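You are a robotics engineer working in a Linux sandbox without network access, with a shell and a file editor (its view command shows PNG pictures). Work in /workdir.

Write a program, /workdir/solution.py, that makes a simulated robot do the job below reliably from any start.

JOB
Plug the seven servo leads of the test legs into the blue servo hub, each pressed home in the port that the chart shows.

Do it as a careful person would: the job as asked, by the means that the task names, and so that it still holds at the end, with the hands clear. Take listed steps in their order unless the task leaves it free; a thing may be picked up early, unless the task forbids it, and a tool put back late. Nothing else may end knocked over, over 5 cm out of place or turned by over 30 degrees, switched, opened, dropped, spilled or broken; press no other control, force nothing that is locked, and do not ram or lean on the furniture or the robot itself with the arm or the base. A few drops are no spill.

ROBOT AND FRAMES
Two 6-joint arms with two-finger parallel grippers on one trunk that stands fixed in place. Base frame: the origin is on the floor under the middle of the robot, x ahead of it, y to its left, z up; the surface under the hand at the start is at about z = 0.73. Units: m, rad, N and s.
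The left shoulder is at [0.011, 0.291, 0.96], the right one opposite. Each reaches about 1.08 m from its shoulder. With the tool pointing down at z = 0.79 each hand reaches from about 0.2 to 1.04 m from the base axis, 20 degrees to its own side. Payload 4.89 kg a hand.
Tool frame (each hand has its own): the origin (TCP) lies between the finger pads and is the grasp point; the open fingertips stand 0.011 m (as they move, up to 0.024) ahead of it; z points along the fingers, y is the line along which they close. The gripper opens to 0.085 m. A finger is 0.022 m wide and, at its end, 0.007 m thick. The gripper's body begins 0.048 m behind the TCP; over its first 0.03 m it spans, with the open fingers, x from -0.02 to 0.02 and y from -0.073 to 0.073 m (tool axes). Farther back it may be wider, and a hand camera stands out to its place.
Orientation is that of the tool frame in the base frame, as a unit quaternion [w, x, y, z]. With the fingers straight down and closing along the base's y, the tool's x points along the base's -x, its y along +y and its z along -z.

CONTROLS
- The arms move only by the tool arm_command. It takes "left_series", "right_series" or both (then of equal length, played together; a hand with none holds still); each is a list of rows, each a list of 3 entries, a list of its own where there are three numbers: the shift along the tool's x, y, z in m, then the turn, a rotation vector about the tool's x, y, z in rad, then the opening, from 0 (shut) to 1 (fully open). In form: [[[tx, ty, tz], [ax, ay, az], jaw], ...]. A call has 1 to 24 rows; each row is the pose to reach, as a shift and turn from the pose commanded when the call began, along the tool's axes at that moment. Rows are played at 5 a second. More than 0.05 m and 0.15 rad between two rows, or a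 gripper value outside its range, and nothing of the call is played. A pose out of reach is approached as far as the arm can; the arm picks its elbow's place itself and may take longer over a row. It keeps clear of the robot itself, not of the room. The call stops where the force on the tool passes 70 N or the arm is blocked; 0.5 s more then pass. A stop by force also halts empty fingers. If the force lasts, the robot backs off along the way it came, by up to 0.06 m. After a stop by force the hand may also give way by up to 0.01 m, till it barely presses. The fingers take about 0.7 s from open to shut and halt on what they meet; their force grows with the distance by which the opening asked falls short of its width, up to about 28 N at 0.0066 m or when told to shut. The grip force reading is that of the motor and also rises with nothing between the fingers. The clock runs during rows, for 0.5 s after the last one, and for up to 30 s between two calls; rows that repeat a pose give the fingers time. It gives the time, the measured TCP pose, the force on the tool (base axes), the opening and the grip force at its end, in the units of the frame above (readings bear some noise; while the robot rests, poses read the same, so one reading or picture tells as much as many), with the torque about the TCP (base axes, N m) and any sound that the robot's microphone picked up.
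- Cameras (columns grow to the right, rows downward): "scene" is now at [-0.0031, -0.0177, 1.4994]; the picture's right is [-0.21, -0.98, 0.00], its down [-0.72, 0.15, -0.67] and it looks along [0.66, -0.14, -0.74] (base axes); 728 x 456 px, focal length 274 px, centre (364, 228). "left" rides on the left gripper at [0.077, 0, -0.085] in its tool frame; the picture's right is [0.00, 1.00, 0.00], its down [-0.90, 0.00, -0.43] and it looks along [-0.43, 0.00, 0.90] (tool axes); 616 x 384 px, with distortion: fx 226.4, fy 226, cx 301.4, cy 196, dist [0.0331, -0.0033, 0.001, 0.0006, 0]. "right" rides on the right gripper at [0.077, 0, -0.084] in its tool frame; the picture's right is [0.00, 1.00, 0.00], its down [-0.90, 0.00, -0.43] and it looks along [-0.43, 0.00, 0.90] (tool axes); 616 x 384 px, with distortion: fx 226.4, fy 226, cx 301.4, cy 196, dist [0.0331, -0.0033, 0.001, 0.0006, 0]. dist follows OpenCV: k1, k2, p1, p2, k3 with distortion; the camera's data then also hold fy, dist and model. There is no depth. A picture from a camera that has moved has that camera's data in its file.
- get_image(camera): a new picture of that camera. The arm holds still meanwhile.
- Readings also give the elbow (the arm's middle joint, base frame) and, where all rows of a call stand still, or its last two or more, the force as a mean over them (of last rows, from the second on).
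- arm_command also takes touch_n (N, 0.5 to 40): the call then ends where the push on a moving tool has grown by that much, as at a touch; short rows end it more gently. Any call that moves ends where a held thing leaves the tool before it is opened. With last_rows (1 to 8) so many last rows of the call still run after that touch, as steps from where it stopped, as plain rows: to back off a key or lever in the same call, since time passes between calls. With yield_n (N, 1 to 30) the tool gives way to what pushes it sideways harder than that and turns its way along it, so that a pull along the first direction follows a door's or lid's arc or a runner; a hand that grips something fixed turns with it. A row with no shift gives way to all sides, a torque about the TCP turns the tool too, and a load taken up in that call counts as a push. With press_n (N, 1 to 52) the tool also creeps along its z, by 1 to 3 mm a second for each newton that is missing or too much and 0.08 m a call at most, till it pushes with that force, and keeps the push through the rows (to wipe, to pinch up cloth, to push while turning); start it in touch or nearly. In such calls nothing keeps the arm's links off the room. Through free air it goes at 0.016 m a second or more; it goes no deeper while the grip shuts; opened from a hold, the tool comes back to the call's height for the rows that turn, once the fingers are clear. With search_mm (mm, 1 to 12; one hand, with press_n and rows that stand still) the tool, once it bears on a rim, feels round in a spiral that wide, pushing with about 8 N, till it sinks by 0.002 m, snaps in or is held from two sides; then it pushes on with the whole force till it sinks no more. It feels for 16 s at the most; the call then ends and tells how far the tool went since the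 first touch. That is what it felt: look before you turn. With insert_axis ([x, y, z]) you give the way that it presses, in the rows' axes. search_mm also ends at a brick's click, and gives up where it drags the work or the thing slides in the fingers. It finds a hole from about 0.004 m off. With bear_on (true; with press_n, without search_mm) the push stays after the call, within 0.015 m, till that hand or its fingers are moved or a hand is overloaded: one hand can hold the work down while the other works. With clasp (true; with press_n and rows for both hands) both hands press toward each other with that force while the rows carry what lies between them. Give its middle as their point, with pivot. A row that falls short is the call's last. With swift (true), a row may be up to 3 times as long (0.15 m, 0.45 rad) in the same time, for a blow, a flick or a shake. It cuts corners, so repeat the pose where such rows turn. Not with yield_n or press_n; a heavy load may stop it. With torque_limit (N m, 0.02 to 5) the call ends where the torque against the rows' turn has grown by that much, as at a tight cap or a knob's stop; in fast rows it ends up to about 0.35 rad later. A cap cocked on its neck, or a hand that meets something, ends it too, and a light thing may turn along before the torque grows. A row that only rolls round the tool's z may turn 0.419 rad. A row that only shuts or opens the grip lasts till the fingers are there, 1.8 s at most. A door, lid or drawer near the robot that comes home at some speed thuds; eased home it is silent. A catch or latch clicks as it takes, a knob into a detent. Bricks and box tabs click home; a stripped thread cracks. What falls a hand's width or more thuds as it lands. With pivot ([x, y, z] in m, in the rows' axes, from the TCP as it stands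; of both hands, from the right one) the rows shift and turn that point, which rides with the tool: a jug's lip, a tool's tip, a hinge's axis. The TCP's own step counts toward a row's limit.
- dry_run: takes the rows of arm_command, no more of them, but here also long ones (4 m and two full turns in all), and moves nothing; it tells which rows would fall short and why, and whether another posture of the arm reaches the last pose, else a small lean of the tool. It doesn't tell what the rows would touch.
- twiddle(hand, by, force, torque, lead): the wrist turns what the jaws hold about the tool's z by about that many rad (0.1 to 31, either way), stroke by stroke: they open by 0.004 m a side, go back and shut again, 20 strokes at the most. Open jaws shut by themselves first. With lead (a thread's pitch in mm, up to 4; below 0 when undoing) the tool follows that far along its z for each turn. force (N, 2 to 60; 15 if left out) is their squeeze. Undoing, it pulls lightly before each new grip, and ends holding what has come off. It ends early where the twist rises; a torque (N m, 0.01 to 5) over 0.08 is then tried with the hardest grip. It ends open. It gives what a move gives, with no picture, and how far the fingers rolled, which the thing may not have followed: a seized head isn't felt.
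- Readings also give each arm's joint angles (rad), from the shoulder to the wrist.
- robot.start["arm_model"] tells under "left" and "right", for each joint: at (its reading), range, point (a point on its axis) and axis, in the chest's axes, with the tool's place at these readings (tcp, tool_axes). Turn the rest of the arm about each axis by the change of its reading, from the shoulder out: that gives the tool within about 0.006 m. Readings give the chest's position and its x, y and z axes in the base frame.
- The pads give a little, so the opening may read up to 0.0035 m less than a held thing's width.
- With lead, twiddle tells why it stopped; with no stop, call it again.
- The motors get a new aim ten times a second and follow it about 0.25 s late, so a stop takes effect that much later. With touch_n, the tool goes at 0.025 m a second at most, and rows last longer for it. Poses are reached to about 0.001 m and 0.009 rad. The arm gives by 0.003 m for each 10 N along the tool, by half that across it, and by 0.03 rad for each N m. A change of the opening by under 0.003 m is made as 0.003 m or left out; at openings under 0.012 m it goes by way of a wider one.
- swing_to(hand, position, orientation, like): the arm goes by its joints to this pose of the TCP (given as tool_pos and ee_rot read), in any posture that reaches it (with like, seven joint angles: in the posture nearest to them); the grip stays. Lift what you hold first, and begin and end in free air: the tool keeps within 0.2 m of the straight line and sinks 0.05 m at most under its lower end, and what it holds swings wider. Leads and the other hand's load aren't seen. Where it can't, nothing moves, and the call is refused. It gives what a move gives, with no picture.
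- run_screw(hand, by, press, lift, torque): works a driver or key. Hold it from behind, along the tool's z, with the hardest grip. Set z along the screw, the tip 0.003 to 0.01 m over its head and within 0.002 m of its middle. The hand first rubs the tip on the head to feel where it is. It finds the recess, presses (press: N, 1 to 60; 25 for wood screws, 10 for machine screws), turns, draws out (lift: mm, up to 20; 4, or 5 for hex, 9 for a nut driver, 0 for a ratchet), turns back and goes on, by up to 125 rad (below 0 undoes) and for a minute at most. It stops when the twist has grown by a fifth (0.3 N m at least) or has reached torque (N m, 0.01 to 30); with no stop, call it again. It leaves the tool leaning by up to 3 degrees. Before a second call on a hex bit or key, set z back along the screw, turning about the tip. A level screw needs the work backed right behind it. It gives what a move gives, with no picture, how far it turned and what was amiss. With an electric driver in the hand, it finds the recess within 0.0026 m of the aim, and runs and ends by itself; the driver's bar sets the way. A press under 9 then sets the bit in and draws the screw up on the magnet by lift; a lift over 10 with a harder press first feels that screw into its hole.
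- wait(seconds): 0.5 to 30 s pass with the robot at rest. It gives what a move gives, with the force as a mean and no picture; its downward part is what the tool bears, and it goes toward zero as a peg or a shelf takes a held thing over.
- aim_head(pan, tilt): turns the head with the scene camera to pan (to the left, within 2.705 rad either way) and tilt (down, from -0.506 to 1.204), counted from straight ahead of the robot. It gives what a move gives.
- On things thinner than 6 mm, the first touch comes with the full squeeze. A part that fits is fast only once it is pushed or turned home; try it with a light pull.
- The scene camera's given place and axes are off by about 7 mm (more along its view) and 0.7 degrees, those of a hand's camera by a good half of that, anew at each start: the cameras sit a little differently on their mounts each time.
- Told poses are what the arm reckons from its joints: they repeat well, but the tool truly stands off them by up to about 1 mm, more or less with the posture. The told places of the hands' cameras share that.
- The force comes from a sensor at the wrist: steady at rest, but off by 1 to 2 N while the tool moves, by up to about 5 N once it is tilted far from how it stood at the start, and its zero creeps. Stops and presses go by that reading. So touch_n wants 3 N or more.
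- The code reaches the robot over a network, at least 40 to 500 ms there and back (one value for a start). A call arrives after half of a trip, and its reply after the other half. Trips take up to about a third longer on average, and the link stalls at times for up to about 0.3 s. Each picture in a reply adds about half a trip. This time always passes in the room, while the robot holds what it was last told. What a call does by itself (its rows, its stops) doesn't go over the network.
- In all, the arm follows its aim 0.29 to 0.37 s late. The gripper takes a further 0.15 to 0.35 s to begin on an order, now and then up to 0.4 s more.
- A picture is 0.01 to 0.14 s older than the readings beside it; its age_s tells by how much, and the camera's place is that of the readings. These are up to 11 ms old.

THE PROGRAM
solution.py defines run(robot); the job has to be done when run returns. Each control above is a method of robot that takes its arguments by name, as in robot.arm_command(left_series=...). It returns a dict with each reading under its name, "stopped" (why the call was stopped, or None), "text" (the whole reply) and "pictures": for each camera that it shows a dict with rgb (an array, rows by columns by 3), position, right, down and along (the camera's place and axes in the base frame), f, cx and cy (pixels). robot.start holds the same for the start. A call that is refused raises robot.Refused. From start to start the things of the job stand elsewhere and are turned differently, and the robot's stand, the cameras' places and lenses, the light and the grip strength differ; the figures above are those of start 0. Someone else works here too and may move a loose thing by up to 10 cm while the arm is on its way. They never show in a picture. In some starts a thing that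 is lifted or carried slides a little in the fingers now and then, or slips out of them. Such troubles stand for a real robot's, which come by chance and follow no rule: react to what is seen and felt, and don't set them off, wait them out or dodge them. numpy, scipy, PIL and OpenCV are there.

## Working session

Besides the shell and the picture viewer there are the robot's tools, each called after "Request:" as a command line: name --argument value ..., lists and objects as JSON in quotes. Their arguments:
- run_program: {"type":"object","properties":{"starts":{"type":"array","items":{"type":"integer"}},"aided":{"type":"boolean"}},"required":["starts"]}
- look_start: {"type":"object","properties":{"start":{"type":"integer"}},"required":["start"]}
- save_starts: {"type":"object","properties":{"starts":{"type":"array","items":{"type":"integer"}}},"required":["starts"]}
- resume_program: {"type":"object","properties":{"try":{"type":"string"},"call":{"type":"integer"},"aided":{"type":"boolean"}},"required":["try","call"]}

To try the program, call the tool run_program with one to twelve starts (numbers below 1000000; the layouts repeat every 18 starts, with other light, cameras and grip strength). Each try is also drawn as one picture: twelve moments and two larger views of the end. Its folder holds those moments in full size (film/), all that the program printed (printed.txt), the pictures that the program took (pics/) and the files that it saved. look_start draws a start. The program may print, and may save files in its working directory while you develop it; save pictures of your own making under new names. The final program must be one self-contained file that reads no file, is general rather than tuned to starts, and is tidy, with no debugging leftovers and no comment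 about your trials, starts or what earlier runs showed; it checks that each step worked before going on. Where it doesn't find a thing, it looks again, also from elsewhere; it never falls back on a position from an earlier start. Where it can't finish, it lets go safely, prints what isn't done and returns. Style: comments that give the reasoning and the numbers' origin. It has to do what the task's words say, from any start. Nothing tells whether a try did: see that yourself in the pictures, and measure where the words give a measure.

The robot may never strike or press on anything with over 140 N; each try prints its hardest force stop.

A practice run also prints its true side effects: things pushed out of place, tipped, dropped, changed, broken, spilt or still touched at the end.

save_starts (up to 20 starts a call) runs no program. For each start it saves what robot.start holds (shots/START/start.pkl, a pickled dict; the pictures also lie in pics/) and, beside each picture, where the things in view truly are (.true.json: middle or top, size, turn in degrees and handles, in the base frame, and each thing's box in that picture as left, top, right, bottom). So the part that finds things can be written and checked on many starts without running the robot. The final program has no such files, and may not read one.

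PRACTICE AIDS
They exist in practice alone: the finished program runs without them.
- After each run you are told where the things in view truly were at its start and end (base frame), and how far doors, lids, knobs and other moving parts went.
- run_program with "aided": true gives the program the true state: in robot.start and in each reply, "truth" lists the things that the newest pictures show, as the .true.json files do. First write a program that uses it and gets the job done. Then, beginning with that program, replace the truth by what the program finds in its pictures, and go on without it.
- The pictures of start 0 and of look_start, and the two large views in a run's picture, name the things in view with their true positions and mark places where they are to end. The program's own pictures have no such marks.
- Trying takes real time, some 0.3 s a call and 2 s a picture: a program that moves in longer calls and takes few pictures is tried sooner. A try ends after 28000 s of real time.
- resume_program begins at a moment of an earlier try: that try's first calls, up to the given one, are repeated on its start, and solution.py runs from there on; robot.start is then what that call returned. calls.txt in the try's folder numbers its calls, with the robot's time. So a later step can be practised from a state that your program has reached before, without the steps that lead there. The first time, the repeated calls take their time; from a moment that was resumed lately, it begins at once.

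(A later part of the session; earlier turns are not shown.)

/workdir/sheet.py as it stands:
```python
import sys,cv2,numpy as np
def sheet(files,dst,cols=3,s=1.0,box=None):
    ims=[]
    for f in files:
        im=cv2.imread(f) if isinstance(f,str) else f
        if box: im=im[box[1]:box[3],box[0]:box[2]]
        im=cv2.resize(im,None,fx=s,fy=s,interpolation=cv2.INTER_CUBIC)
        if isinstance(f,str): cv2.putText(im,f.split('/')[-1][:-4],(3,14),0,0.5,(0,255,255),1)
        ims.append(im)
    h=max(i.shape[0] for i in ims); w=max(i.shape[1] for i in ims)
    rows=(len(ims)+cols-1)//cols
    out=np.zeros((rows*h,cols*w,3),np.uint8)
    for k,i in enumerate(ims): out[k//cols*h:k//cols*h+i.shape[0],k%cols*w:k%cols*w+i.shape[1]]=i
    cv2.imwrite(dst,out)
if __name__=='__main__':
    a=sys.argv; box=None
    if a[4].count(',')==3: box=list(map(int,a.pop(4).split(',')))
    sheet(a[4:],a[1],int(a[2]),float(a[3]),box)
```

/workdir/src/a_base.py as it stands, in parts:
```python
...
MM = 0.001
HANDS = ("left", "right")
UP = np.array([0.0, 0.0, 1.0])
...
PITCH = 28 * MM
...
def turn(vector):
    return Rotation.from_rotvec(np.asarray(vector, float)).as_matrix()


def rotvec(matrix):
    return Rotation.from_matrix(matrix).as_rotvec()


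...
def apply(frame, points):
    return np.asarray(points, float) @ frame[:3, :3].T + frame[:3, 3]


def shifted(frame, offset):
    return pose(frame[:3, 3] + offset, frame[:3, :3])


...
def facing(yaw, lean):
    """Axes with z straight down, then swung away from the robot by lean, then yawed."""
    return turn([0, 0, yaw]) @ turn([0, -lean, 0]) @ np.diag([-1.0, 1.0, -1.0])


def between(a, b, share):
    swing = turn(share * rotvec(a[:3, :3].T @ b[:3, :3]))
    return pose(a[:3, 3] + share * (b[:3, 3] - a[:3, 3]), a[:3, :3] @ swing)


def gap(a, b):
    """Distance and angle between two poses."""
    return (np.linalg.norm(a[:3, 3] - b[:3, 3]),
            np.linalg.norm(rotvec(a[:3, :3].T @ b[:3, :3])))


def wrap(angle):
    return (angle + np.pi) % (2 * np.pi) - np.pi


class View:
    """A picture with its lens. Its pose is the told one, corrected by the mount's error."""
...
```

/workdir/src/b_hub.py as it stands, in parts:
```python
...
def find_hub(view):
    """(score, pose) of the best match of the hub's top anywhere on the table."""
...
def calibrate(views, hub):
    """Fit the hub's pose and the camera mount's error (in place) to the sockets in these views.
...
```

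```bash
cd /workdir; cat > src/e_arm.py <<'E'

# ---------------------------------------------------------------- the arms

class Stopped(Exception):
    """A move ended before its goal."""


class Arm:
    """One arm with its camera, moved by absolute poses."""

    def __init__(self, robot, name):
        self.robot, self.name = robot, name
        self.side = 1 if name == "left" else -1
        self.mount = np.zeros(6)
        self.reply = robot.start
        self.aim = self.pose
        self.jaw = min(1.0, self.opening / FULL_OPEN)

    def reading(self, what):
        return self.reply[f"{self.name}_{what}"]

    @property
    def pose(self):
        w, x, y, z = self.reading("ee_rot")
        return pose(self.reading("tool_pos"), Rotation.from_quat([x, y, z, w]).as_matrix())

    @property
    def opening(self):
        return self.reading("opening")

    def look(self):
        return View(self.robot.get_image(camera=self.name)["pictures"][self.name], self.mount)

    def rows(self, poses):
        steps = [np.linalg.inv(self.aim) @ each for each in poses]
        return {f"{self.name}_series": [[step[:3, 3].tolist(), rotvec(step[:3, :3]).tolist(), self.jaw]
                                        for step in steps]}

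    def play(self, poses, **options):
        """One call. Rows count from the commanded pose, which a stop resets to the measured one."""
        self.reply = self.robot.arm_command(**self.rows(poses), **options)
        distance, angle = gap(self.pose, poses[-1])
        arrived = not self.reply["stopped"] and distance < 4 * MM and angle < 0.03
        self.aim = poses[-1] if arrived and "press_n" not in options else self.pose
        return arrived

    def move(self, *goals, stride=40 * MM, **options):
        """Go through the goals in straight lines."""
        poses, last = [], self.aim
        for goal in goals:
            distance, angle = gap(last, goal)
            count = int(np.ceil(max(distance / stride, angle / 0.12, 1e-6)))
            poses += [between(last, goal, (k + 1) / count) for k in range(count)]
            last = goal
        for first in range(0, len(poses), 24):
            if not self.play(poses[first:first + 24], **options):
                raise Stopped(self.reply["stopped"] or "the pose is out of reach")

    def grip(self, width):
        self.jaw = width / FULL_OPEN
        self.play([self.aim])

E
sed -i 's/^DIGIT_AHEAD.*/&\nFULL_OPEN = 85 * MM/' src/a_base.py
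cat > dev_aided.py <<'E'

import pickle
np.set_printoptions(precision=4,suppress=True,linewidth=200)
LOG=[]
class Spy:
    def __init__(s,r): s._r=r; s.start=r.start; s.Refused=r.Refused; s.truth={}; s.n=0; s.last=r.start; s.note(r.start)
    def note(s,g):
        for t in g.get('truth',[]): s.truth[t['name']]=t
    def __getattr__(s,k):
        def f(**kw):
            g=getattr(s._r,k)(**kw); s.n+=1
            if k=='get_image': s.note(g); LOG.append((s.n,TAG[0],kw['camera'],{a:b for a,b in s.last.items() if a not in('pictures','truth')},g))
            elif 'left_tool_pos' in g: s.last=g
            if g.get('heard') or g.get('stopped'): print('   #%d'%s.n,'heard',g.get('heard'),'stop',g.get('stopped'))
            return g
        return f
TAG=['']
PORT=dict(red=2,yellow=6,blue=1,white=5,green=3,orange=7,purple=4)
def tinfo(robot,c):
    t=robot.truth[c+' plug']; return '%s yaw %s tilt %s'%(t['centre'],t['yaw'],t['tilt'])
def run(robot):
    robot=Spy(robot)
    try: job(robot)
    finally:
        pickle.dump(LOG,open('log.pkl','wb'))
def job(robot):
    arms={h:Arm(robot,h) for h in HANDS}
    R=np.radians
    park=lambda a: pose([0.48,a.side*0.40,1.02],facing(0,0))
    for a in arms.values(): a.move(park(a))
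    hubs={}
    for a in arms.values():
        a.move(pose([0.52,a.side*0.1-0.04,1.02],facing(0,0)))
        TAG[0]='overview'; v=a.look(); sc,hub=find_hub(v); print('hub',sc,hub[:3,3])
        views=[v]; TAG[0]='calib'
        for off,yaw,lean in [((0.0,0,0.11),0,-40),((0.02,0,0.06),0,-5),((0.0,0,0.07),-a.side*50,5),((-0.01,0,0.09),0,40)]:
            a.move(hub@pose(off,facing(R(yaw),R(lean)))); views.append(a.look())
        hub,n,miss=calibrate(views,hub); hubs[a.name]=hub
        print(a.name,'hub',hub[:3,3],np.degrees(rotvec(hub[:3,:3])[2]),n,miss,a.mount)
        a.move(shifted(a.aim,[0,0,0.1]),park(a))
    last=None
    for c in ORDER:
        a=arms['left' if c in('red','yellow','blue') else 'right']; hub=hubs[a.name]
        if last and last is not a: last.move(park(last))
        last=a
        table=hub[2,3]-0.030
        def plug():
            t=robot.truth[c+' plug']; yaw=R(t['yaw']-90)
            if c=='white' and abs(wrap(yaw+np.pi/2))>np.pi/2: yaw+=np.pi
            if c!='white' and abs(wrap(yaw))>np.pi/2: yaw+=np.pi
            P=pose([t['centre'][0],t['centre'][1],table+0.0055],facing(wrap(yaw),-np.pi/2))
            return P@pose([0,0,0.0095])
        H=pose([0,0,0],turn([0,R(-45),0]))
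        H[:3,3]=np.array([-0.0050,0,-0.017])-H[:3,:3]@[-0.011,0,0.0235]
        a.jaw=0.032/FULL_OPEN
        G=plug()@H
        up=shifted(G,[0,0,0.06])
        try:
            a.move(pose([a.aim[0,3],a.aim[1,3],max(a.aim[2,3],0.92)],a.aim[:3,:3]),pose([G[0,3],G[1,3],0.92],G[:3,:3]),up)
            TAG[0]=c+' above'; a.look(); print('#%d'%robot.n,c,'lies',tinfo(robot,c))
            G=plug()@H
            a.move(shifted(G,[0,0,0.012]))
            TAG[0]=c+' near'; a.look(); print(c,'near',tinfo(robot,c))
            P=plug(); G=P@H
            a.move(shifted(G,[0,0,0.004]))
            f0=a.reading('wrist_force')
            try: a.move(shifted(G,[0,0,-0.006]),stride=0.002,touch_n=3); print('no touch')
            except Stopped: pass
            print('touch at',(a.pose[:3,3]-G[:3,3])*1000,f0,a.reading('wrist_force'))
            a.move(shifted(a.pose,[0,0,0.0025]))
            a.grip(0); print('grip',a.opening,a.reading('wrist_force'),(a.pose[:3,3]-G[:3,3])*1000)
            TAG[0]=c+' gripped'; a.look(); print(c,'gripped',tinfo(robot,c))
            Hi=np.linalg.inv(P)@a.pose; Hi[1,3]=0; Hi[:3,:3]=turn([0,rotvec(Hi[:3,:3])[1],0])
            port=hub@pose([0,(4-PORT[c])*PITCH,0],facing(0,0))
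            loc=apply(np.linalg.inv(hub),P[:3,3])
            lift=shifted(P,[0,0,0.02])
            if c=='white':
                way=[lift,shifted(P,[0,0,0.06]),shifted(port,[0,0,0.06])]
            else:
                U=hub@pose([-0.01,a.side*min(0.15,abs(loc[1])),0.06],facing(0,0))
                way=[shifted(P,[0.005,0,0.02])]+[between(shifted(P,[0.005,0,0.03]),U,k/4) for k in range(1,5)]+[shifted(port,[-0.02,0,0.055]),shifted(port,[0,0,0.045])]
            a.move(*[w@Hi for w in way],stride=0.025)
            TAG[0]=c+' staged'; a.look(); Pw=a.pose@np.linalg.inv(Hi); print('#%d'%robot.n,c,'staged',tinfo(robot,c),'expected',apply(Pw,[0,0,-0.0095]),a.reading('wrist_force'),a.opening)
            a.move(shifted(port,[0,0,0.012])@Hi,stride=0.015)
            TAG[0]=c+' hover'; a.look(); Pw=a.pose@np.linalg.inv(Hi); print('#%d'%robot.n,c,'hover',tinfo(robot,c),'expected',apply(Pw,[0,0,-0.0095]),a.reading('wrist_force'))
            a.play([a.aim]*10,press_n=15,search_mm=4,insert_axis=(a.aim[:3,:3].T@-UP).tolist())
            Pw=a.pose@np.linalg.inv(Hi); print('went',a.reply.get('the %s tool went since the first touch'%a.name),'shoulder-port',(Pw[:3,3]-port[:3,3])*1000,'tilt',np.degrees(rotvec(port[:3,:3].T@Pw[:3,:3])))
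            TAG[0]=c+' home'; a.look(); print('#%d'%robot.n,c,'home',tinfo(robot,c))
            a.grip(0.021)
            a.move(a.aim@pose([0,0,-0.03]),shifted(a.aim@pose([0,0,-0.03]),[-0.03,0,0.04]),stride=0.015)
            TAG[0]=c+' left'; a.look(); print(c,'released',tinfo(robot,c))
        except Stopped as e:
            print('STOPPED',c,e); TAG[0]=c+' stopped'; a.look(); print(tinfo(robot,c),a.opening); a.grip(0.03); a.move(shifted(a.aim,[-0.02,0,0.08]))
    last.move(shifted(last.aim,[-0.02,0,0.1]),park(last))
    TAG[0]='end'; robot.get_image(camera='scene')
    for c in ORDER: print(c,tinfo(robot,c))
ORDER='white green purple yellow orange red blue'.split()
E
cat src/a_base.py src/b_hub.py src/e_arm.py dev_aided.py > solution.py
```

```text
(no output)
```

Request:
run_program --starts '[1]' --aided true

```text
start 1: the program ran to its end; ended at 253 s after 133 calls; force stops 0; side effects: none; picture: runs/006_start1/film.png
truly, at the start (base frame, m): red lead middle [0.661, 0.186, 0.761]; red plug middle [0.531, 0.322, 0.735], turned 96.0 degrees; yellow lead middle [0.661, 0.155, 0.747]; yellow plug middle [0.549, 0.244, 0.735], turned 86.0 degrees; blue lead middle [0.619, 0.116, 0.735]; blue plug middle [0.491, 0.186, 0.735], turned 96.0 degrees; white lead middle [0.668, -0.035, 0.781]; white plug middle [0.635, 0.003, 0.735], turned -6.0 degrees; green lead middle [0.624, -0.111, 0.735]; green plug middle [0.495, -0.153, 0.735], turned 88.0 degrees; orange lead middle [0.633, -0.147, 0.747]; orange plug middle [0.497, -0.214, 0.735], turned 85.0 degrees; purple lead middle [0.66, -0.174, 0.759]; purple plug middle [0.511, -0.288, 0.735], turned 97.0 degrees; port chart middle [0.79, 0.302, 0.815], turned -90.0 degrees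; mini servo middle [0.584, -0.46, 0.749], turned -78.0 degrees
truly, at the end (base frame, m): red lead middle [0.66, 0.184, 0.76]; red plug middle [0.531, 0.322, 0.735], turned 96.0 degrees; yellow lead middle [0.592, 0.055, 0.776]; yellow plug middle [0.558, -0.048, 0.771], turned 166.0 degrees; blue lead middle [0.629, 0.11, 0.741]; blue plug middle [0.549, 0.098, 0.769], turned -170.0 degrees; white lead middle [0.655, -0.039, 0.788]; white plug middle [0.572, -0.038, 0.765], turned 50.0 degrees; green lead middle [0.624, -0.111, 0.735]; green plug middle [0.495, -0.153, 0.735], turned 88.0 degrees; orange lead middle [0.635, -0.105, 0.774]; orange plug middle [0.556, -0.084, 0.771], turned 90.0 degrees; purple lead middle [0.648, -0.075, 0.782]; purple plug middle [0.556, 0.0, 0.771], turned 90.0 degrees; mini servo middle [0.526, -0.46, 0.749], turned -99.0 degrees; mini servo middle [0.584, -0.46, 0.749], turned -78.0 degrees
ge near [0.497, -0.214, 0.735] yaw 86.0 tilt 90
   #94 heard None stop stopped in row 5 (right hand): the force on the tool changed by as much as was asked; the commanded pose now lies on the row's line, as far along as the tool got
touch at [ 0.801  -0.4603 -1.2192] [-2.1, 0.9, -1.8] [-1.9, 0.5, -1.5]
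grip 0.0148 [-2.0, 1.2, -2.4] [ 1.101  -0.1603  0.9808]
orange gripped [0.497, -0.214, 0.736] yaw 86.0 tilt 90
#99 orange staged [0.556, -0.085, 0.816] yaw 90.0 tilt 2 expected [ 0.5561 -0.0847  0.8158] [0.5, 0.1, 2.0] 0.0148
#101 orange hover [0.557, -0.085, 0.782] yaw 90.0 tilt 2 expected [ 0.5563 -0.0847  0.7822] [0.7, 0.1, 2.5]
   #102 heard snap stop stopped in row 10 (right hand): it sank and bears again, or is held from two sides; the commanded pose is now the measured one
went [-0.0022, 0.0006, -0.0082] shoulder-port [-0.3979  0.5624  0.1932] tilt [-0.2794 -4.2024  0.4438]
#103 orange home [0.556, -0.084, 0.77] yaw 90.0 tilt 2
orange released [0.556, -0.084, 0.771] yaw 90.0 tilt 1
#109 red lies [0.531, 0.322, 0.735] yaw 96.0 tilt 90
STOPPED red the pose is out of reach
[0.531, 0.322, 0.735] yaw 96.0 tilt 90 0.0316
#115 blue lies [0.491, 0.186, 0.735] yaw 96.0 tilt 90
blue near [0.491, 0.186, 0.735] yaw 96.0 tilt 90
   #119 heard None stop stopped in row 5 (left hand): the force on the tool changed by as much as was asked; the commanded pose now lies on the row's line, as far along as the tool got
touch at [-0.0493 -0.0079 -1.1526] [-1.6, -1.9, 1.2] [-1.6, -1.6, 0.9]
grip 0.0152 [-1.5, -1.5, 0.6] [-0.0493 -0.3079  0.9474]
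blue gripped [0.491, 0.186, 0.736] yaw 96.0 tilt 90
#124 blue staged [0.558, 0.084, 0.815] yaw 90.0 tilt 2 expected [0.5567 0.084  0.8153] [1.4, -0.6, 0.7] 0.0148
#126 blue hover [0.558, 0.084, 0.783] yaw 90.0 tilt 2 expected [0.5562 0.0836 0.7828] [2.5, -0.3, 0.5]
   #127 heard None stop stopped in row 10 (left hand): it sank and bears again, or is held from two sides; the commanded pose is now the measured one
went [-0.0056, 0.0021, -0.0086] shoulder-port [-3.4295  0.7075  4.0677] tilt [ 0.8886 -6.0245  0.9433]
#128 blue home [0.554, 0.084, 0.775] yaw 89.0 tilt 7
blue released [0.549, 0.098, 0.769] yaw -170.0 tilt 103
white [0.572, -0.038, 0.765] yaw 50.0 tilt 90
green [0.495, -0.153, 0.735] yaw 88.0 tilt 90
purple [0.556, 0.0, 0.771] yaw 90.0 tilt 2
yellow [0.558, -0.048, 0.771] yaw 166.0 tilt 56
orange [0.556, -0.084, 0.771] yaw 90.0 tilt 1
red [0.531, 0.322, 0.735] yaw 96.0 tilt 90
blue [0.549, 0.098, 0.769] yaw -170.0 tilt 103
```

```bash
cd /workdir; sed 's/; the commanded pose.*//' runs/006_start1/printed.txt | head -62; cat > lg.py <<'E'
import sys,pickle,cv2,numpy as np,re
from sheet import sheet
def load(run): return pickle.load(open(f'{run}/log.pkl','rb'))
def show(run,pat,dst='v/a.png',cols=3,s=1.0,box=None,gamma=1.0):
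    ims=[]
    for n,tag,c,st,g in load(run):
        if re.search(pat,f'{n} {tag} {c}'):
            im=g['pictures'][c]['rgb'][...,::-1].copy()
            if box: im=im[box[1]:box[3],box[0]:box[2]]
            im=(255*(im/255.)**gamma).astype(np.uint8)
            im=cv2.resize(im,None,fx=s,fy=s,interpolation=cv2.INTER_CUBIC)
            cv2.putText(im,f'{n} {tag} {c}',(3,14),0,0.5,(0,255,255),1); ims.append(im)
    sheet(ims,dst,cols); print(len(ims))
if __name__=='__main__':
    a=sys.argv
    show(a[1],a[2],a[3] if len(a)>3 else 'v/a.png',int(a[4]) if len(a)>4 else 3,float(a[5]) if len(a)>5 else 1,list(map(int,a[6].split(','))) if len(a)>6 else None,float(a[7]) if len(a)>7 else 1)
E
python3 lg.py runs/006_start1 'white|green|red'
```

```text
hub 0.6816956996917725 [ 0.562 -0.004  0.76 ]
left hub [ 0.5567 -0.0004  0.7605] 0.0819235759429115 32 0.08894007423586459 [-0.0007 -0.0022  0.0018  0.0102  0.0124 -0.0069]
hub 0.7438257932662964 [ 0.556 -0.006  0.76 ]
right hub [ 0.5561 -0.0006  0.7608] 0.06480015212616339 31 0.09726815976594594 [ 0.0041 -0.0012  0.0007 -0.0029  0.0058  0.0005]
#26 white lies [0.635, 0.003, 0.735] yaw -6.0 tilt 90
white near [0.635, 0.003, 0.735] yaw -6.0 tilt 90
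   #30 heard None stop stopped in row 6 (right hand): the force on the tool changed by as much as was asked
touch at [ 0.0079  0.3493 -1.1192] [-0.6, 0.4, 0.8] [-0.7, 0.9, 1.1]
grip 0.0148 [-0.6, 0.8, 0.4] [-0.0921  0.2493  2.0808]
white gripped [0.635, 0.003, 0.735] yaw -6.0 tilt 90
#35 white staged [0.556, -0.029, 0.83] yaw 89.0 tilt 1 expected [ 0.556  -0.0288  0.8302] [0.9, 0.5, 2.2] 0.0152
#37 white hover [0.557, -0.029, 0.782] yaw 89.0 tilt 1 expected [ 0.5566 -0.0287  0.7826] [0.7, 0.4, 2.7]
went [-0.0036, -0.0013, -0.003] shoulder-port [-3.6221 -0.2916  4.4127] tilt [-1.5276 -0.5794 -1.9353]
#39 white home [0.554, -0.029, 0.776] yaw 92.0 tilt 9
white released [0.554, -0.029, 0.776] yaw 91.0 tilt 9
#44 green lies [0.495, -0.153, 0.735] yaw 88.0 tilt 90
STOPPED green the pose is out of reach
[0.495, -0.153, 0.735] yaw 88.0 tilt 90 0.0316
#50 purple lies [0.511, -0.288, 0.735] yaw 97.0 tilt 90
purple near [0.511, -0.288, 0.735] yaw 97.0 tilt 90
   #54 heard None stop stopped in row 5 (right hand): the force on the tool changed by as much as was asked
touch at [ 0.083  -0.0912 -1.2192] [-1.9, 0.9, -1.4] [-2.0, 0.4, -0.6]
grip 0.0152 [-1.8, 0.6, -1.7] [-0.017   0.0088  0.7808]
purple gripped [0.511, -0.288, 0.736] yaw 97.0 tilt 90
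#60 purple staged [0.557, -0.001, 0.816] yaw 90.0 tilt 0 expected [ 0.5562 -0.0003  0.8163] [0.2, -0.1, 2.3] 0.0152
#62 purple hover [0.557, -0.001, 0.783] yaw 90.0 tilt 0 expected [ 0.5563 -0.0003  0.7836] [0.4, 0.1, 2.5]
   #63 heard snap stop stopped in row 10 (right hand): it sank and bears again, or is held from two sides
went [-0.0022, 0.0001, -0.0083] shoulder-port [-0.8345  0.5222  0.8392] tilt [-0.1836 -4.5603 -0.3845]
#64 purple home [0.555, 0.0, 0.771] yaw 91.0 tilt 4
purple released [0.555, 0.0, 0.771] yaw 91.0 tilt 3
#70 yellow lies [0.549, 0.244, 0.735] yaw 86.0 tilt 90
yellow near [0.549, 0.244, 0.735] yaw 86.0 tilt 90
   #74 heard None stop stopped in row 6 (left hand): the force on the tool changed by as much as was asked
touch at [ 0.301  -0.5603 -1.1526] [-1.1, -1.9, 0.9] [-0.9, -2.3, 1.3]
grip 0.0148 [-0.7, -2.2, 0.8] [ 0.201  -0.6603  0.9474]
yellow gripped [0.549, 0.243, 0.736] yaw 86.0 tilt 90
#80 yellow staged [0.557, -0.057, 0.815] yaw 90.0 tilt 0 expected [ 0.5559 -0.0567  0.8151] [2.0, 0.4, 0.4] 0.0148
#82 yellow hover [0.557, -0.057, 0.782] yaw 90.0 tilt 0 expected [ 0.5557 -0.0567  0.7816] [1.3, -0.7, 0.3]
went [-0.0078, 0.0017, -0.0034] shoulder-port [-8.7478  0.9842  4.2799] tilt [ 2.0793 -1.6931 -1.0402]
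#84 yellow home [0.551, -0.055, 0.776] yaw 90.0 tilt 17
yellow released [0.556, -0.048, 0.773] yaw 162.0 tilt 51
#90 orange lies [0.497, -0.214, 0.735] yaw 86.0 tilt 90
orange near [0.497, -0.214, 0.735] yaw 86.0 tilt 90
   #94 heard None stop stopped in row 5 (right hand): the force on the tool changed by as much as was asked
touch at [ 0.801  -0.4603 -1.2192] [-2.1, 0.9, -1.8] [-1.9, 0.5, -1.5]
grip 0.0148 [-2.0, 1.2, -2.4] [ 1.101  -0.1603  0.9808]
orange gripped [0.497, -0.214, 0.736] yaw 86.0 tilt 90
#99 orange staged [0.556, -0.085, 0.816] yaw 90.0 tilt 2 expected [ 0.5561 -0.0847  0.8158] [0.5, 0.1, 2.0] 0.0148
#101 orange hover [0.557, -0.085, 0.782] yaw 90.0 tilt 2 expected [ 0.5563 -0.0847  0.7822] [0.7, 0.1, 2.5]
   #102 heard snap stop stopped in row 10 (right hand): it sank and bears again, or is held from two sides
went [-0.0022, 0.0006, -0.0082] shoulder-port [-0.3979  0.5624  0.1932] tilt [-0.2794 -4.2024  0.4438]
#103 orange home [0.556, -0.084, 0.77] yaw 90.0 tilt 2
orange released [0.556, -0.084, 0.771] yaw 90.0 tilt 1
#109 red lies [0.531, 0.322, 0.735] yaw 96.0 tilt 90
STOPPED red the pose is out of reach
[0.531, 0.322, 0.735] yaw 96.0 tilt 90 0.0316
#115 blue lies [0.491, 0.186, 0.735] yaw 96.0 tilt 90
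blue near [0.491, 0.186, 0.735] yaw 96.0 tilt 90
   #119 heard None stop stopped in row 5 (left hand): the force on the tool changed by as much as was asked
touch at [-0.0493 -0.0079 -1.1526] [-1.6, -1.9, 1.2] [-1.6, -1.6, 0.9]
grip 0.0152 [-1.5, -1.5, 0.6] [-0.0493 -0.3079  0.9474]
blue gripped [0.491, 0.186, 0.736] yaw 96.0 tilt 90
11
```

View /workdir/v/a.png

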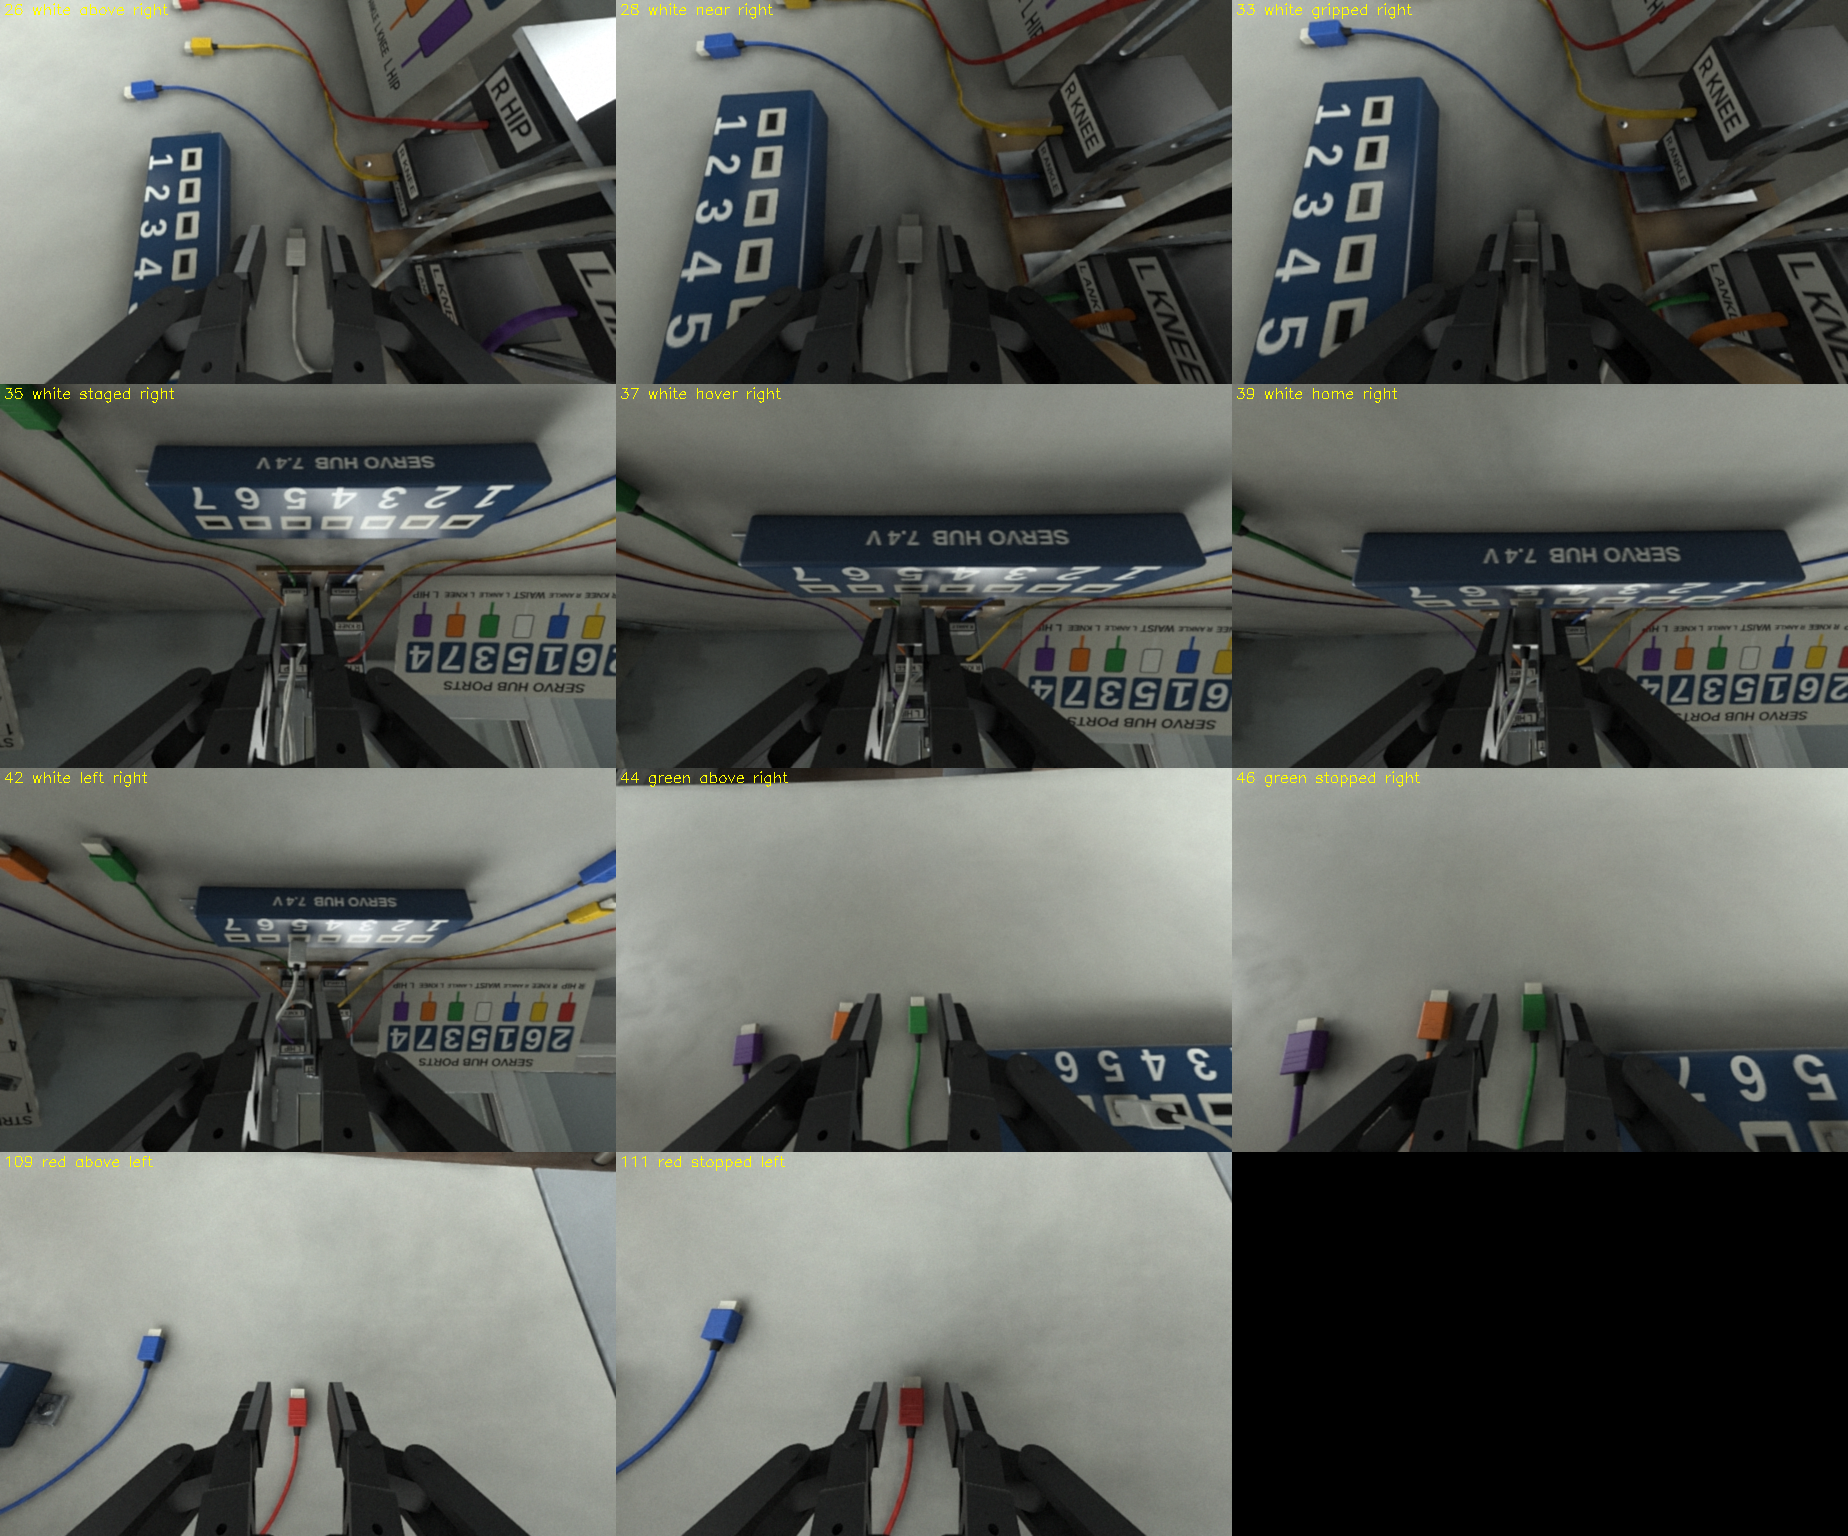

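```bash
cd /workdir; cat > dev_x.py <<'E'

np.set_printoptions(precision=2,suppress=True,linewidth=200)
def run(robot):
    a=Arm(robot,'left'); a.jaw=0
    p0=a.pose
    a.reply=robot.wait(seconds=0.5); f0=np.array(a.reading('wrist_force')); t0=np.array(a.reading('torque'))
    for k in range(1,21):
        g=shifted(p0,[0,0,-k*MM]); a.reply=robot.arm_command(**a.rows([g,g,g])); a.aim=g
        print(k,(a.pose[:3,3]-p0[:3,3])*1000,np.degrees(rotvec(a.pose[:3,:3]@p0[:3,:3].T)),np.array(a.reading('wrist_force'))-f0,np.array(a.reading('torque'))-t0,a.opening,a.reply.get('heard'),a.reply['stopped'])
        if a.reading('wrist_force')[2]-f0[2]>30: break
    g=robot.get_image(camera='left'); print([t for t in g['truth'] if t['name']=='yellow plug'])
E
cat src/a_base.py src/b_hub.py src/e_arm.py dev_x.py > solution.py; sed -n 78,84p runs/006_start1/calls.txt
```

```text
78 144.7 s arm_command
79 146.2 s arm_command
80 146.4 s get_image
81 148.0 s arm_command
82 148.2 s get_image
83 166.0 s arm_command
84 166.2 s get_image
```

Request:
resume_program --try "006_start1" --call 81 --aided true

```text
start 1: the program ran to its end; ended at 179 s after 22 calls; force stops 0; side effects: wr right knee plug is still touched; picture: runs/007_start1/film.png
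truly, at the start (base frame, m): red lead middle [0.661, 0.186, 0.761]; red plug middle [0.531, 0.322, 0.735], turned 96.0 degrees; yellow lead middle [0.661, 0.155, 0.747]; yellow plug middle [0.549, 0.244, 0.735], turned 86.0 degrees; blue lead middle [0.619, 0.116, 0.735]; blue plug middle [0.491, 0.186, 0.735], turned 96.0 degrees; white lead middle [0.668, -0.035, 0.781]; white plug middle [0.635, 0.003, 0.735], turned -6.0 degrees; green lead middle [0.624, -0.111, 0.735]; green plug middle [0.495, -0.153, 0.735], turned 88.0 degrees; orange lead middle [0.633, -0.147, 0.747]; orange plug middle [0.497, -0.214, 0.735], turned 85.0 degrees; purple lead middle [0.66, -0.174, 0.759]; purple plug middle [0.511, -0.288, 0.735], turned 97.0 degrees; port chart middle [0.79, 0.302, 0.815], turned -90.0 degrees; mini servo middle [0.584, -0.46, 0.749], turned -78.0 degrees
truly, at the end (base frame, m): red lead middle [0.66, 0.184, 0.76]; yellow lead middle [0.605, 0.033, 0.782]; yellow plug middle [0.556, -0.056, 0.77], turned 90.0 degrees; blue lead middle [0.619, 0.116, 0.735]; white lead middle [0.655, -0.039, 0.788]; white plug middle [0.572, -0.038, 0.765], turned 50.0 degrees; green lead middle [0.624, -0.111, 0.735]; green plug middle [0.495, -0.153, 0.735], turned 88.0 degrees; orange lead middle [0.636, -0.146, 0.746]; orange plug middle [0.497, -0.214, 0.735], turned 86.0 degrees; purple lead middle [0.649, -0.076, 0.784]; purple plug middle [0.555, 0.0, 0.771], turned 90.0 degrees; mini servo middle [0.526, -0.46, 0.749], turned -99.0 degrees; mini servo middle [0.584, -0.46, 0.749], turned -78.0 degrees; mini servo middle [0.52, -0.535, 0.749], turned -84.0 degrees; mini servo middle [0.578, -0.535, 0.749], turned -87.0 degrees
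1 [0.  0.1 0. ] [0. 0. 0.] [0.  0.  0.1] [ 0.    0.02 -0.01] 0.0148 None None
2 [ 0.2  0.2 -1.3] [0. 0. 0.] [1.3 0.4 0.3] [-0.04  0.14 -0.04] 0.0148 None None
3 [ 0.1  0.3 -2.1] [0. 0. 0.] [ 0.8  1.  -0.2] [-0.1   0.06 -0.12] 0.0148 None None
4 [-0.3  0.2 -2.9] [-0.11 -0.   -0.04] [-0.4  0.8  0. ] [-0.13 -0.02 -0.14] 0.0148 None None
5 [-0.3  0.4 -3.9] [ 0.   -0.11  0.  ] [-0.2  1.1  2.7] [-0.11 -0.02 -0.1 ] 0.0148 None None
6 [-0.2  0.1 -4.7] [-0.11 -0.11 -0.04] [-2.7  0.7  4.3] [-0.02  0.05 -0.02] 0.0148 None None
7 [-0.2  0.1 -4.8] [-0.15 -0.11  0.06] [-2.3  0.9  5.3] [-0.05  0.03 -0.05] 0.0148 None None
8 [-0.3  0.1 -4.9] [-0.11 -0.36 -0.04] [-2.4  1.1  7. ] [-0.03  0.02 -0.03] 0.0148 None None
9 [-0.4  0.1 -4.9] [-0.15 -0.47  0.06] [-2.7  1.4  9. ] [-0.03 -0.04 -0.02] 0.0148 None None
10 [-0.4  0.2 -5.1] [-0.15 -0.47  0.06] [-3.2  2.  10.7] [-0.02 -0.09 -0.02] 0.0148 None None
11 [-0.6  0.7 -5.2] [-0.19 -0.62  0.17] [-3.3  2.3 12.8] [ 0.   -0.07  0.  ] 0.0148 None None
12 [-0.6  0.8 -5.3] [-0.19 -0.62  0.17] [-3.3  2.4 12.5] [ 0.01 -0.09  0.01] 0.0148 None None
13 [-0.4  0.8 -7.2] [-0.04 -0.47  0.11] [-3.6  2.2 11.4] [ 0.02 -0.09  0.  ] 0.0148 None None
14 [-0.5  0.9 -7.4] [-0.15 -0.62  0.06] [-4.2  2.  13. ] [ 0.02 -0.12 -0.01] 0.0148 None None
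15 [-0.6  0.7 -7.8] [-0.19 -0.72  0.17] [-4.   2.6 14.2] [-0.01 -0.18 -0.04] 0.0148 None None
16 [ -0.6   0.6 -11.8] [-0.15 -0.36  0.06] [-1.8  0.8  9. ] [0.05 0.06 0.03] 0.0148 snap None
17 [ -0.7   0.6 -11.8] [-0.04 -0.47  0.11] [-2.6  1.2 11.7] [0.05 0.05 0.03] 0.0148 None None
18 [ -0.7   0.6 -11.9] [-0.04 -0.62  0.11] [-2.9  1.6 13.6] [ 0.05 -0.03  0.03] 0.0148 None None
19 [ -0.8   0.6 -11.9] [-0.04 -0.87  0.11] [-3.   2.  15.9] [ 0.05 -0.06  0.02] 0.0148 None None
20 [ -0.8   0.6 -12. ] [-0.19 -0.98  0.17] [-3.1  2.3 18.1] [ 0.06 -0.07  0.03] 0.0148 None None
[{'name': 'yellow plug', 'centre': [0.556, -0.056, 0.77], 'size': [0.015, 0.011, 0.037], 'yaw': 90.0, 'tilt': 0, 'foot_top_z': [0.752, 0.789]}]
```

```bash
cd /workdir; cat > dev_x.py <<'E'

np.set_printoptions(precision=2,suppress=True,linewidth=200)
def run(robot):
    a=Arm(robot,'left'); a.jaw=0
    p0=a.pose
    for dx,dy in [(0,0),(-1,0),(-2,0),(-3,0),(1,0),(2,0),(3,0),(0,1),(0,2),(0,3),(0,-1),(0,-2),(0,-3),(-5,0),(-1,0)]:
        s=shifted(p0,[dx*MM,dy*MM,0])
        a.play([s]*3); f0=np.array(a.reading('wrist_force')); q=(a.pose[:3,3]-p0[:3,3])*1000
        out=[]
        for d in (5,7.5):
            g=shifted(s,[0,0,-d*MM]); a.reply=robot.arm_command(**a.rows([between(a.aim,g,0.5),g,g,g])); a.aim=g
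            out+=[(a.pose[:3,3]-p0[:3,3])*1000,np.array(a.reading('wrist_force'))-f0]
        print((dx,dy),q,*out,a.reply.get('heard'),a.reply['stopped'])
        a.play([s]*2)
    g=robot.get_image(camera='left'); print([t for t in g['truth'] if t['name']=='yellow plug'])
E
cat src/a_base.py src/b_hub.py src/e_arm.py dev_x.py > solution.py
```

```text
(no output)
```

Request:
resume_program --try "006_start1" --call 81 --aided true

```text
start 1: the program ran to its end; ended at 240 s after 61 calls; force stops 0; side effects: wr right knee plug is still touched; picture: runs/008_start1/film.png
truly, at the start (base frame, m): red lead middle [0.661, 0.186, 0.761]; red plug middle [0.531, 0.322, 0.735], turned 96.0 degrees; yellow lead middle [0.661, 0.155, 0.747]; yellow plug middle [0.549, 0.244, 0.735], turned 86.0 degrees; blue lead middle [0.619, 0.116, 0.735]; blue plug middle [0.491, 0.186, 0.735], turned 96.0 degrees; white lead middle [0.668, -0.035, 0.781]; white plug middle [0.635, 0.003, 0.735], turned -6.0 degrees; green lead middle [0.624, -0.111, 0.735]; green plug middle [0.495, -0.153, 0.735], turned 88.0 degrees; orange lead middle [0.633, -0.147, 0.747]; orange plug middle [0.497, -0.214, 0.735], turned 85.0 degrees; purple lead middle [0.66, -0.174, 0.759]; purple plug middle [0.511, -0.288, 0.735], turned 97.0 degrees; port chart middle [0.79, 0.302, 0.815], turned -90.0 degrees; mini servo middle [0.584, -0.46, 0.749], turned -78.0 degrees
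truly, at the end (base frame, m): red lead middle [0.66, 0.184, 0.76]; yellow lead middle [0.605, 0.032, 0.782]; yellow plug middle [0.556, -0.057, 0.783], turned 90.0 degrees; blue lead middle [0.619, 0.116, 0.735]; white lead middle [0.655, -0.039, 0.788]; white plug middle [0.572, -0.038, 0.765], turned 50.0 degrees; green lead middle [0.624, -0.111, 0.735]; green plug middle [0.495, -0.153, 0.735], turned 88.0 degrees; orange lead middle [0.636, -0.146, 0.746]; orange plug middle [0.497, -0.214, 0.735], turned 86.0 degrees; purple lead middle [0.649, -0.076, 0.783]; purple plug middle [0.555, 0.0, 0.771], turned 90.0 degrees; mini servo middle [0.526, -0.46, 0.749], turned -99.0 degrees; mini servo middle [0.584, -0.46, 0.749], turned -78.0 degrees; mini servo middle [0.52, -0.535, 0.749], turned -84.0 degrees; mini servo middle [0.578, -0.535, 0.749], turned -87.0 degrees
(0, 0) [0.  0.1 0.1] [-0.2  0.2 -3.8] [0.1 0.2 1.8] [-0.4  0.2 -4.8] [-2.1  0.6  5.9] None None
(-1, 0) [-0.7  0.2  0.2] [-0.6  0.5 -4. ] [ 1.5 -0.1  2.9] [-0.4  0.1 -4.9] [0.1 0.9 6.1] None None
(-2, 0) [-1.5  0.2  0.4] [-1.   0.3 -4. ] [ 2.7 -0.4  4.2] [-1.2  0.4 -5. ] [ 2.4 -0.3  7.1] None None
(-3, 0) [-2.1  0.3  0.3] [-2.9  0.2 -3.4] [ 0.5 -0.5  3.9] [-3.   0.2 -3.5] [-0.3 -0.1  7.6] None None
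(1, 0) [1.  0.2 0.4] [ 0.7  0.2 -3.8] [0.3 0.7 3.4] [ 0.2  0.2 -4.5] [-2.1  1.6  6.8] None None
(2, 0) [2.4 0.2 0.3] [ 2.   0.2 -3.5] [0.3 0.4 3.6] [ 1.8  0.1 -3.6] [-0.5  1.3  9.1] None None
(3, 0) [2.9 0.3 0.4] [ 2.9  0.4 -3.7] [ 0.  -0.4  3.5] [ 2.8  0.4 -3.8] [-0.2  0.   6.7] None None
(0, 1) [0.9 1.2 0.4] [ 0.   1.3 -3.9] [ 0.5 -0.7  4.4] [ 0.1  1.1 -5. ] [-0.9 -0.2  6.9] None None
(0, 2) [0.3 2.3 0.5] [ 0.1  2.4 -4. ] [0.1 0.8 2.2] [ 0.   2.1 -4.4] [-0.6  0.8  5.9] None None
(0, 3) [0.2 2.9 0.8] [ 0.   3.  -3.4] [0.9 1.  3.9] [-0.2  3.  -3.5] [0.5 1.7 8.3] None None
(0, -1) [ 0.3 -0.5  0.5] [ 0.2 -0.3 -4. ] [ 1.3 -0.1  2.6] [ 0.  -0.2 -4.4] [0.2 0.4 7.2] None None
(0, -2) [ 0.1 -1.4  0.5] [ 0.  -1.1 -3.6] [-0.8  0.   3.6] [-0.2 -1.2 -3.8] [-1.6  0.7  9.6] None None
(0, -3) [ 0.1 -2.5  0.3] [-0.3 -2.6 -3.6] [ 1.  -0.4  3.8] [-0.4 -2.6 -3.7] [0.2 0.2 7.7] None None
(-5, 0) [-4.3  0.1  0.5] [-4.5  0.4 -3.5] [0.6 0.4 3. ] [-4.6  0.4 -3.6] [-0.2  0.8  7.2] None None
(-1, 0) [-0.9  0.4  0.6] [-0.5  0.5 -4.2] [ 1.3 -0.3  2.5] [-0.6  0.2 -5.1] [0.5 0.3 5.2] None None
[{'name': 'yellow plug', 'centre': [0.556, -0.057, 0.783], 'size': [0.015, 0.011, 0.037], 'yaw': 90.0, 'tilt': 0, 'foot_top_z': [0.764, 0.801]}]
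```

```bash
cd /workdir; cat runs/008_start1/printed.txt
```

```text
(0, 0) [0.  0.1 0.1] [-0.2  0.2 -3.8] [0.1 0.2 1.8] [-0.4  0.2 -4.8] [-2.1  0.6  5.9] None None
(-1, 0) [-0.7  0.2  0.2] [-0.6  0.5 -4. ] [ 1.5 -0.1  2.9] [-0.4  0.1 -4.9] [0.1 0.9 6.1] None None
(-2, 0) [-1.5  0.2  0.4] [-1.   0.3 -4. ] [ 2.7 -0.4  4.2] [-1.2  0.4 -5. ] [ 2.4 -0.3  7.1] None None
(-3, 0) [-2.1  0.3  0.3] [-2.9  0.2 -3.4] [ 0.5 -0.5  3.9] [-3.   0.2 -3.5] [-0.3 -0.1  7.6] None None
(1, 0) [1.  0.2 0.4] [ 0.7  0.2 -3.8] [0.3 0.7 3.4] [ 0.2  0.2 -4.5] [-2.1  1.6  6.8] None None
(2, 0) [2.4 0.2 0.3] [ 2.   0.2 -3.5] [0.3 0.4 3.6] [ 1.8  0.1 -3.6] [-0.5  1.3  9.1] None None
(3, 0) [2.9 0.3 0.4] [ 2.9  0.4 -3.7] [ 0.  -0.4  3.5] [ 2.8  0.4 -3.8] [-0.2  0.   6.7] None None
(0, 1) [0.9 1.2 0.4] [ 0.   1.3 -3.9] [ 0.5 -0.7  4.4] [ 0.1  1.1 -5. ] [-0.9 -0.2  6.9] None None
(0, 2) [0.3 2.3 0.5] [ 0.1  2.4 -4. ] [0.1 0.8 2.2] [ 0.   2.1 -4.4] [-0.6  0.8  5.9] None None
(0, 3) [0.2 2.9 0.8] [ 0.   3.  -3.4] [0.9 1.  3.9] [-0.2  3.  -3.5] [0.5 1.7 8.3] None None
(0, -1) [ 0.3 -0.5  0.5] [ 0.2 -0.3 -4. ] [ 1.3 -0.1  2.6] [ 0.  -0.2 -4.4] [0.2 0.4 7.2] None None
(0, -2) [ 0.1 -1.4  0.5] [ 0.  -1.1 -3.6] [-0.8  0.   3.6] [-0.2 -1.2 -3.8] [-1.6  0.7  9.6] None None
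(0, -3) [ 0.1 -2.5  0.3] [-0.3 -2.6 -3.6] [ 1.  -0.4  3.8] [-0.4 -2.6 -3.7] [0.2 0.2 7.7] None None
(-5, 0) [-4.3  0.1  0.5] [-4.5  0.4 -3.5] [0.6 0.4 3. ] [-4.6  0.4 -3.6] [-0.2  0.8  7.2] None None
(-1, 0) [-0.9  0.4  0.6] [-0.5  0.5 -4.2] [ 1.3 -0.3  2.5] [-0.6  0.2 -5.1] [0.5 0.3 5.2] None None
[{'name': 'yellow plug', 'centre': [0.556, -0.057, 0.783], 'size': [0.015, 0.011, 0.037], 'yaw': 90.0, 'tilt': 0, 'foot_top_z': [0.764, 0.801]}]
```

```bash
cd /workdir; python3 - <<'E'
s=open('src/e_arm.py').read()
s=s.replace('''        for first in range(0, len(poses), 24):
            if not self.play(poses[first:first + 24], **options):
                raise Stopped(self.reply["stopped"] or "the pose is out of reach")
''','''        for first in range(0, len(poses), 22):
            part = poses[first:first + 22]
            # The arm trails its aim by up to 0.37 s: two still rows let it settle.
            if not self.play(part + part[-1:] * 2, **options):
                raise Stopped(self.reply["stopped"] or "the pose is out of reach %s" % (gap(self.pose, part[-1]),))
''')
open('src/e_arm.py','w').write(s)
s=open('dev_aided.py').read()
old=s[s.index("            a.play([a.aim]*10"):s.index("            TAG[0]=c+' home'")]
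new='''            for dx in (0,-2,2,-4,4):
                top=shifted(port,[dx*MM,0,0.012])@Hi
                if dx: a.move(top)
                f0=np.array(a.reading('wrist_force'))
                a.play([shifted(top,[0,0,-k*1.5*MM]) for k in range(1,18)],touch_n=22)
                Pw=a.pose@np.linalg.inv(Hi); print('push',dx,'shoulder-port',(Pw[:3,3]-port[:3,3])*1000,'tilt',np.degrees(rotvec(port[:3,:3].T@Pw[:3,:3])),np.array(a.reading('wrist_force'))-f0)
                if 'snap' in str(a.reply.get('heard')): break
                robot.get_image(camera=a.name); print('    no snap',tinfo(robot,c))
                a.move(top)
            else: raise Stopped('no way in')
            a.aim=pose(a.aim[:3,3],a.aim[:3,:3]); print('aim-pose',(a.aim-a.pose)[:3,3]*1000)
'''
s=s.replace(old,new).replace("a.grip(0.021)","a.grip(0.020); print('opened',a.reading('wrist_force'),a.opening)").replace("print('   #%d'%s.n,'heard',g.get('heard'),'stop',g.get('stopped'))","print('   #%d'%s.n,'heard',g.get('heard'),'stop',str(g.get('stopped'))[:200])")
open('dev_aided.py','w').write(s)
E
cat src/a_base.py src/b_hub.py src/e_arm.py dev_aided.py > solution.py
```

```text
(no output)
```

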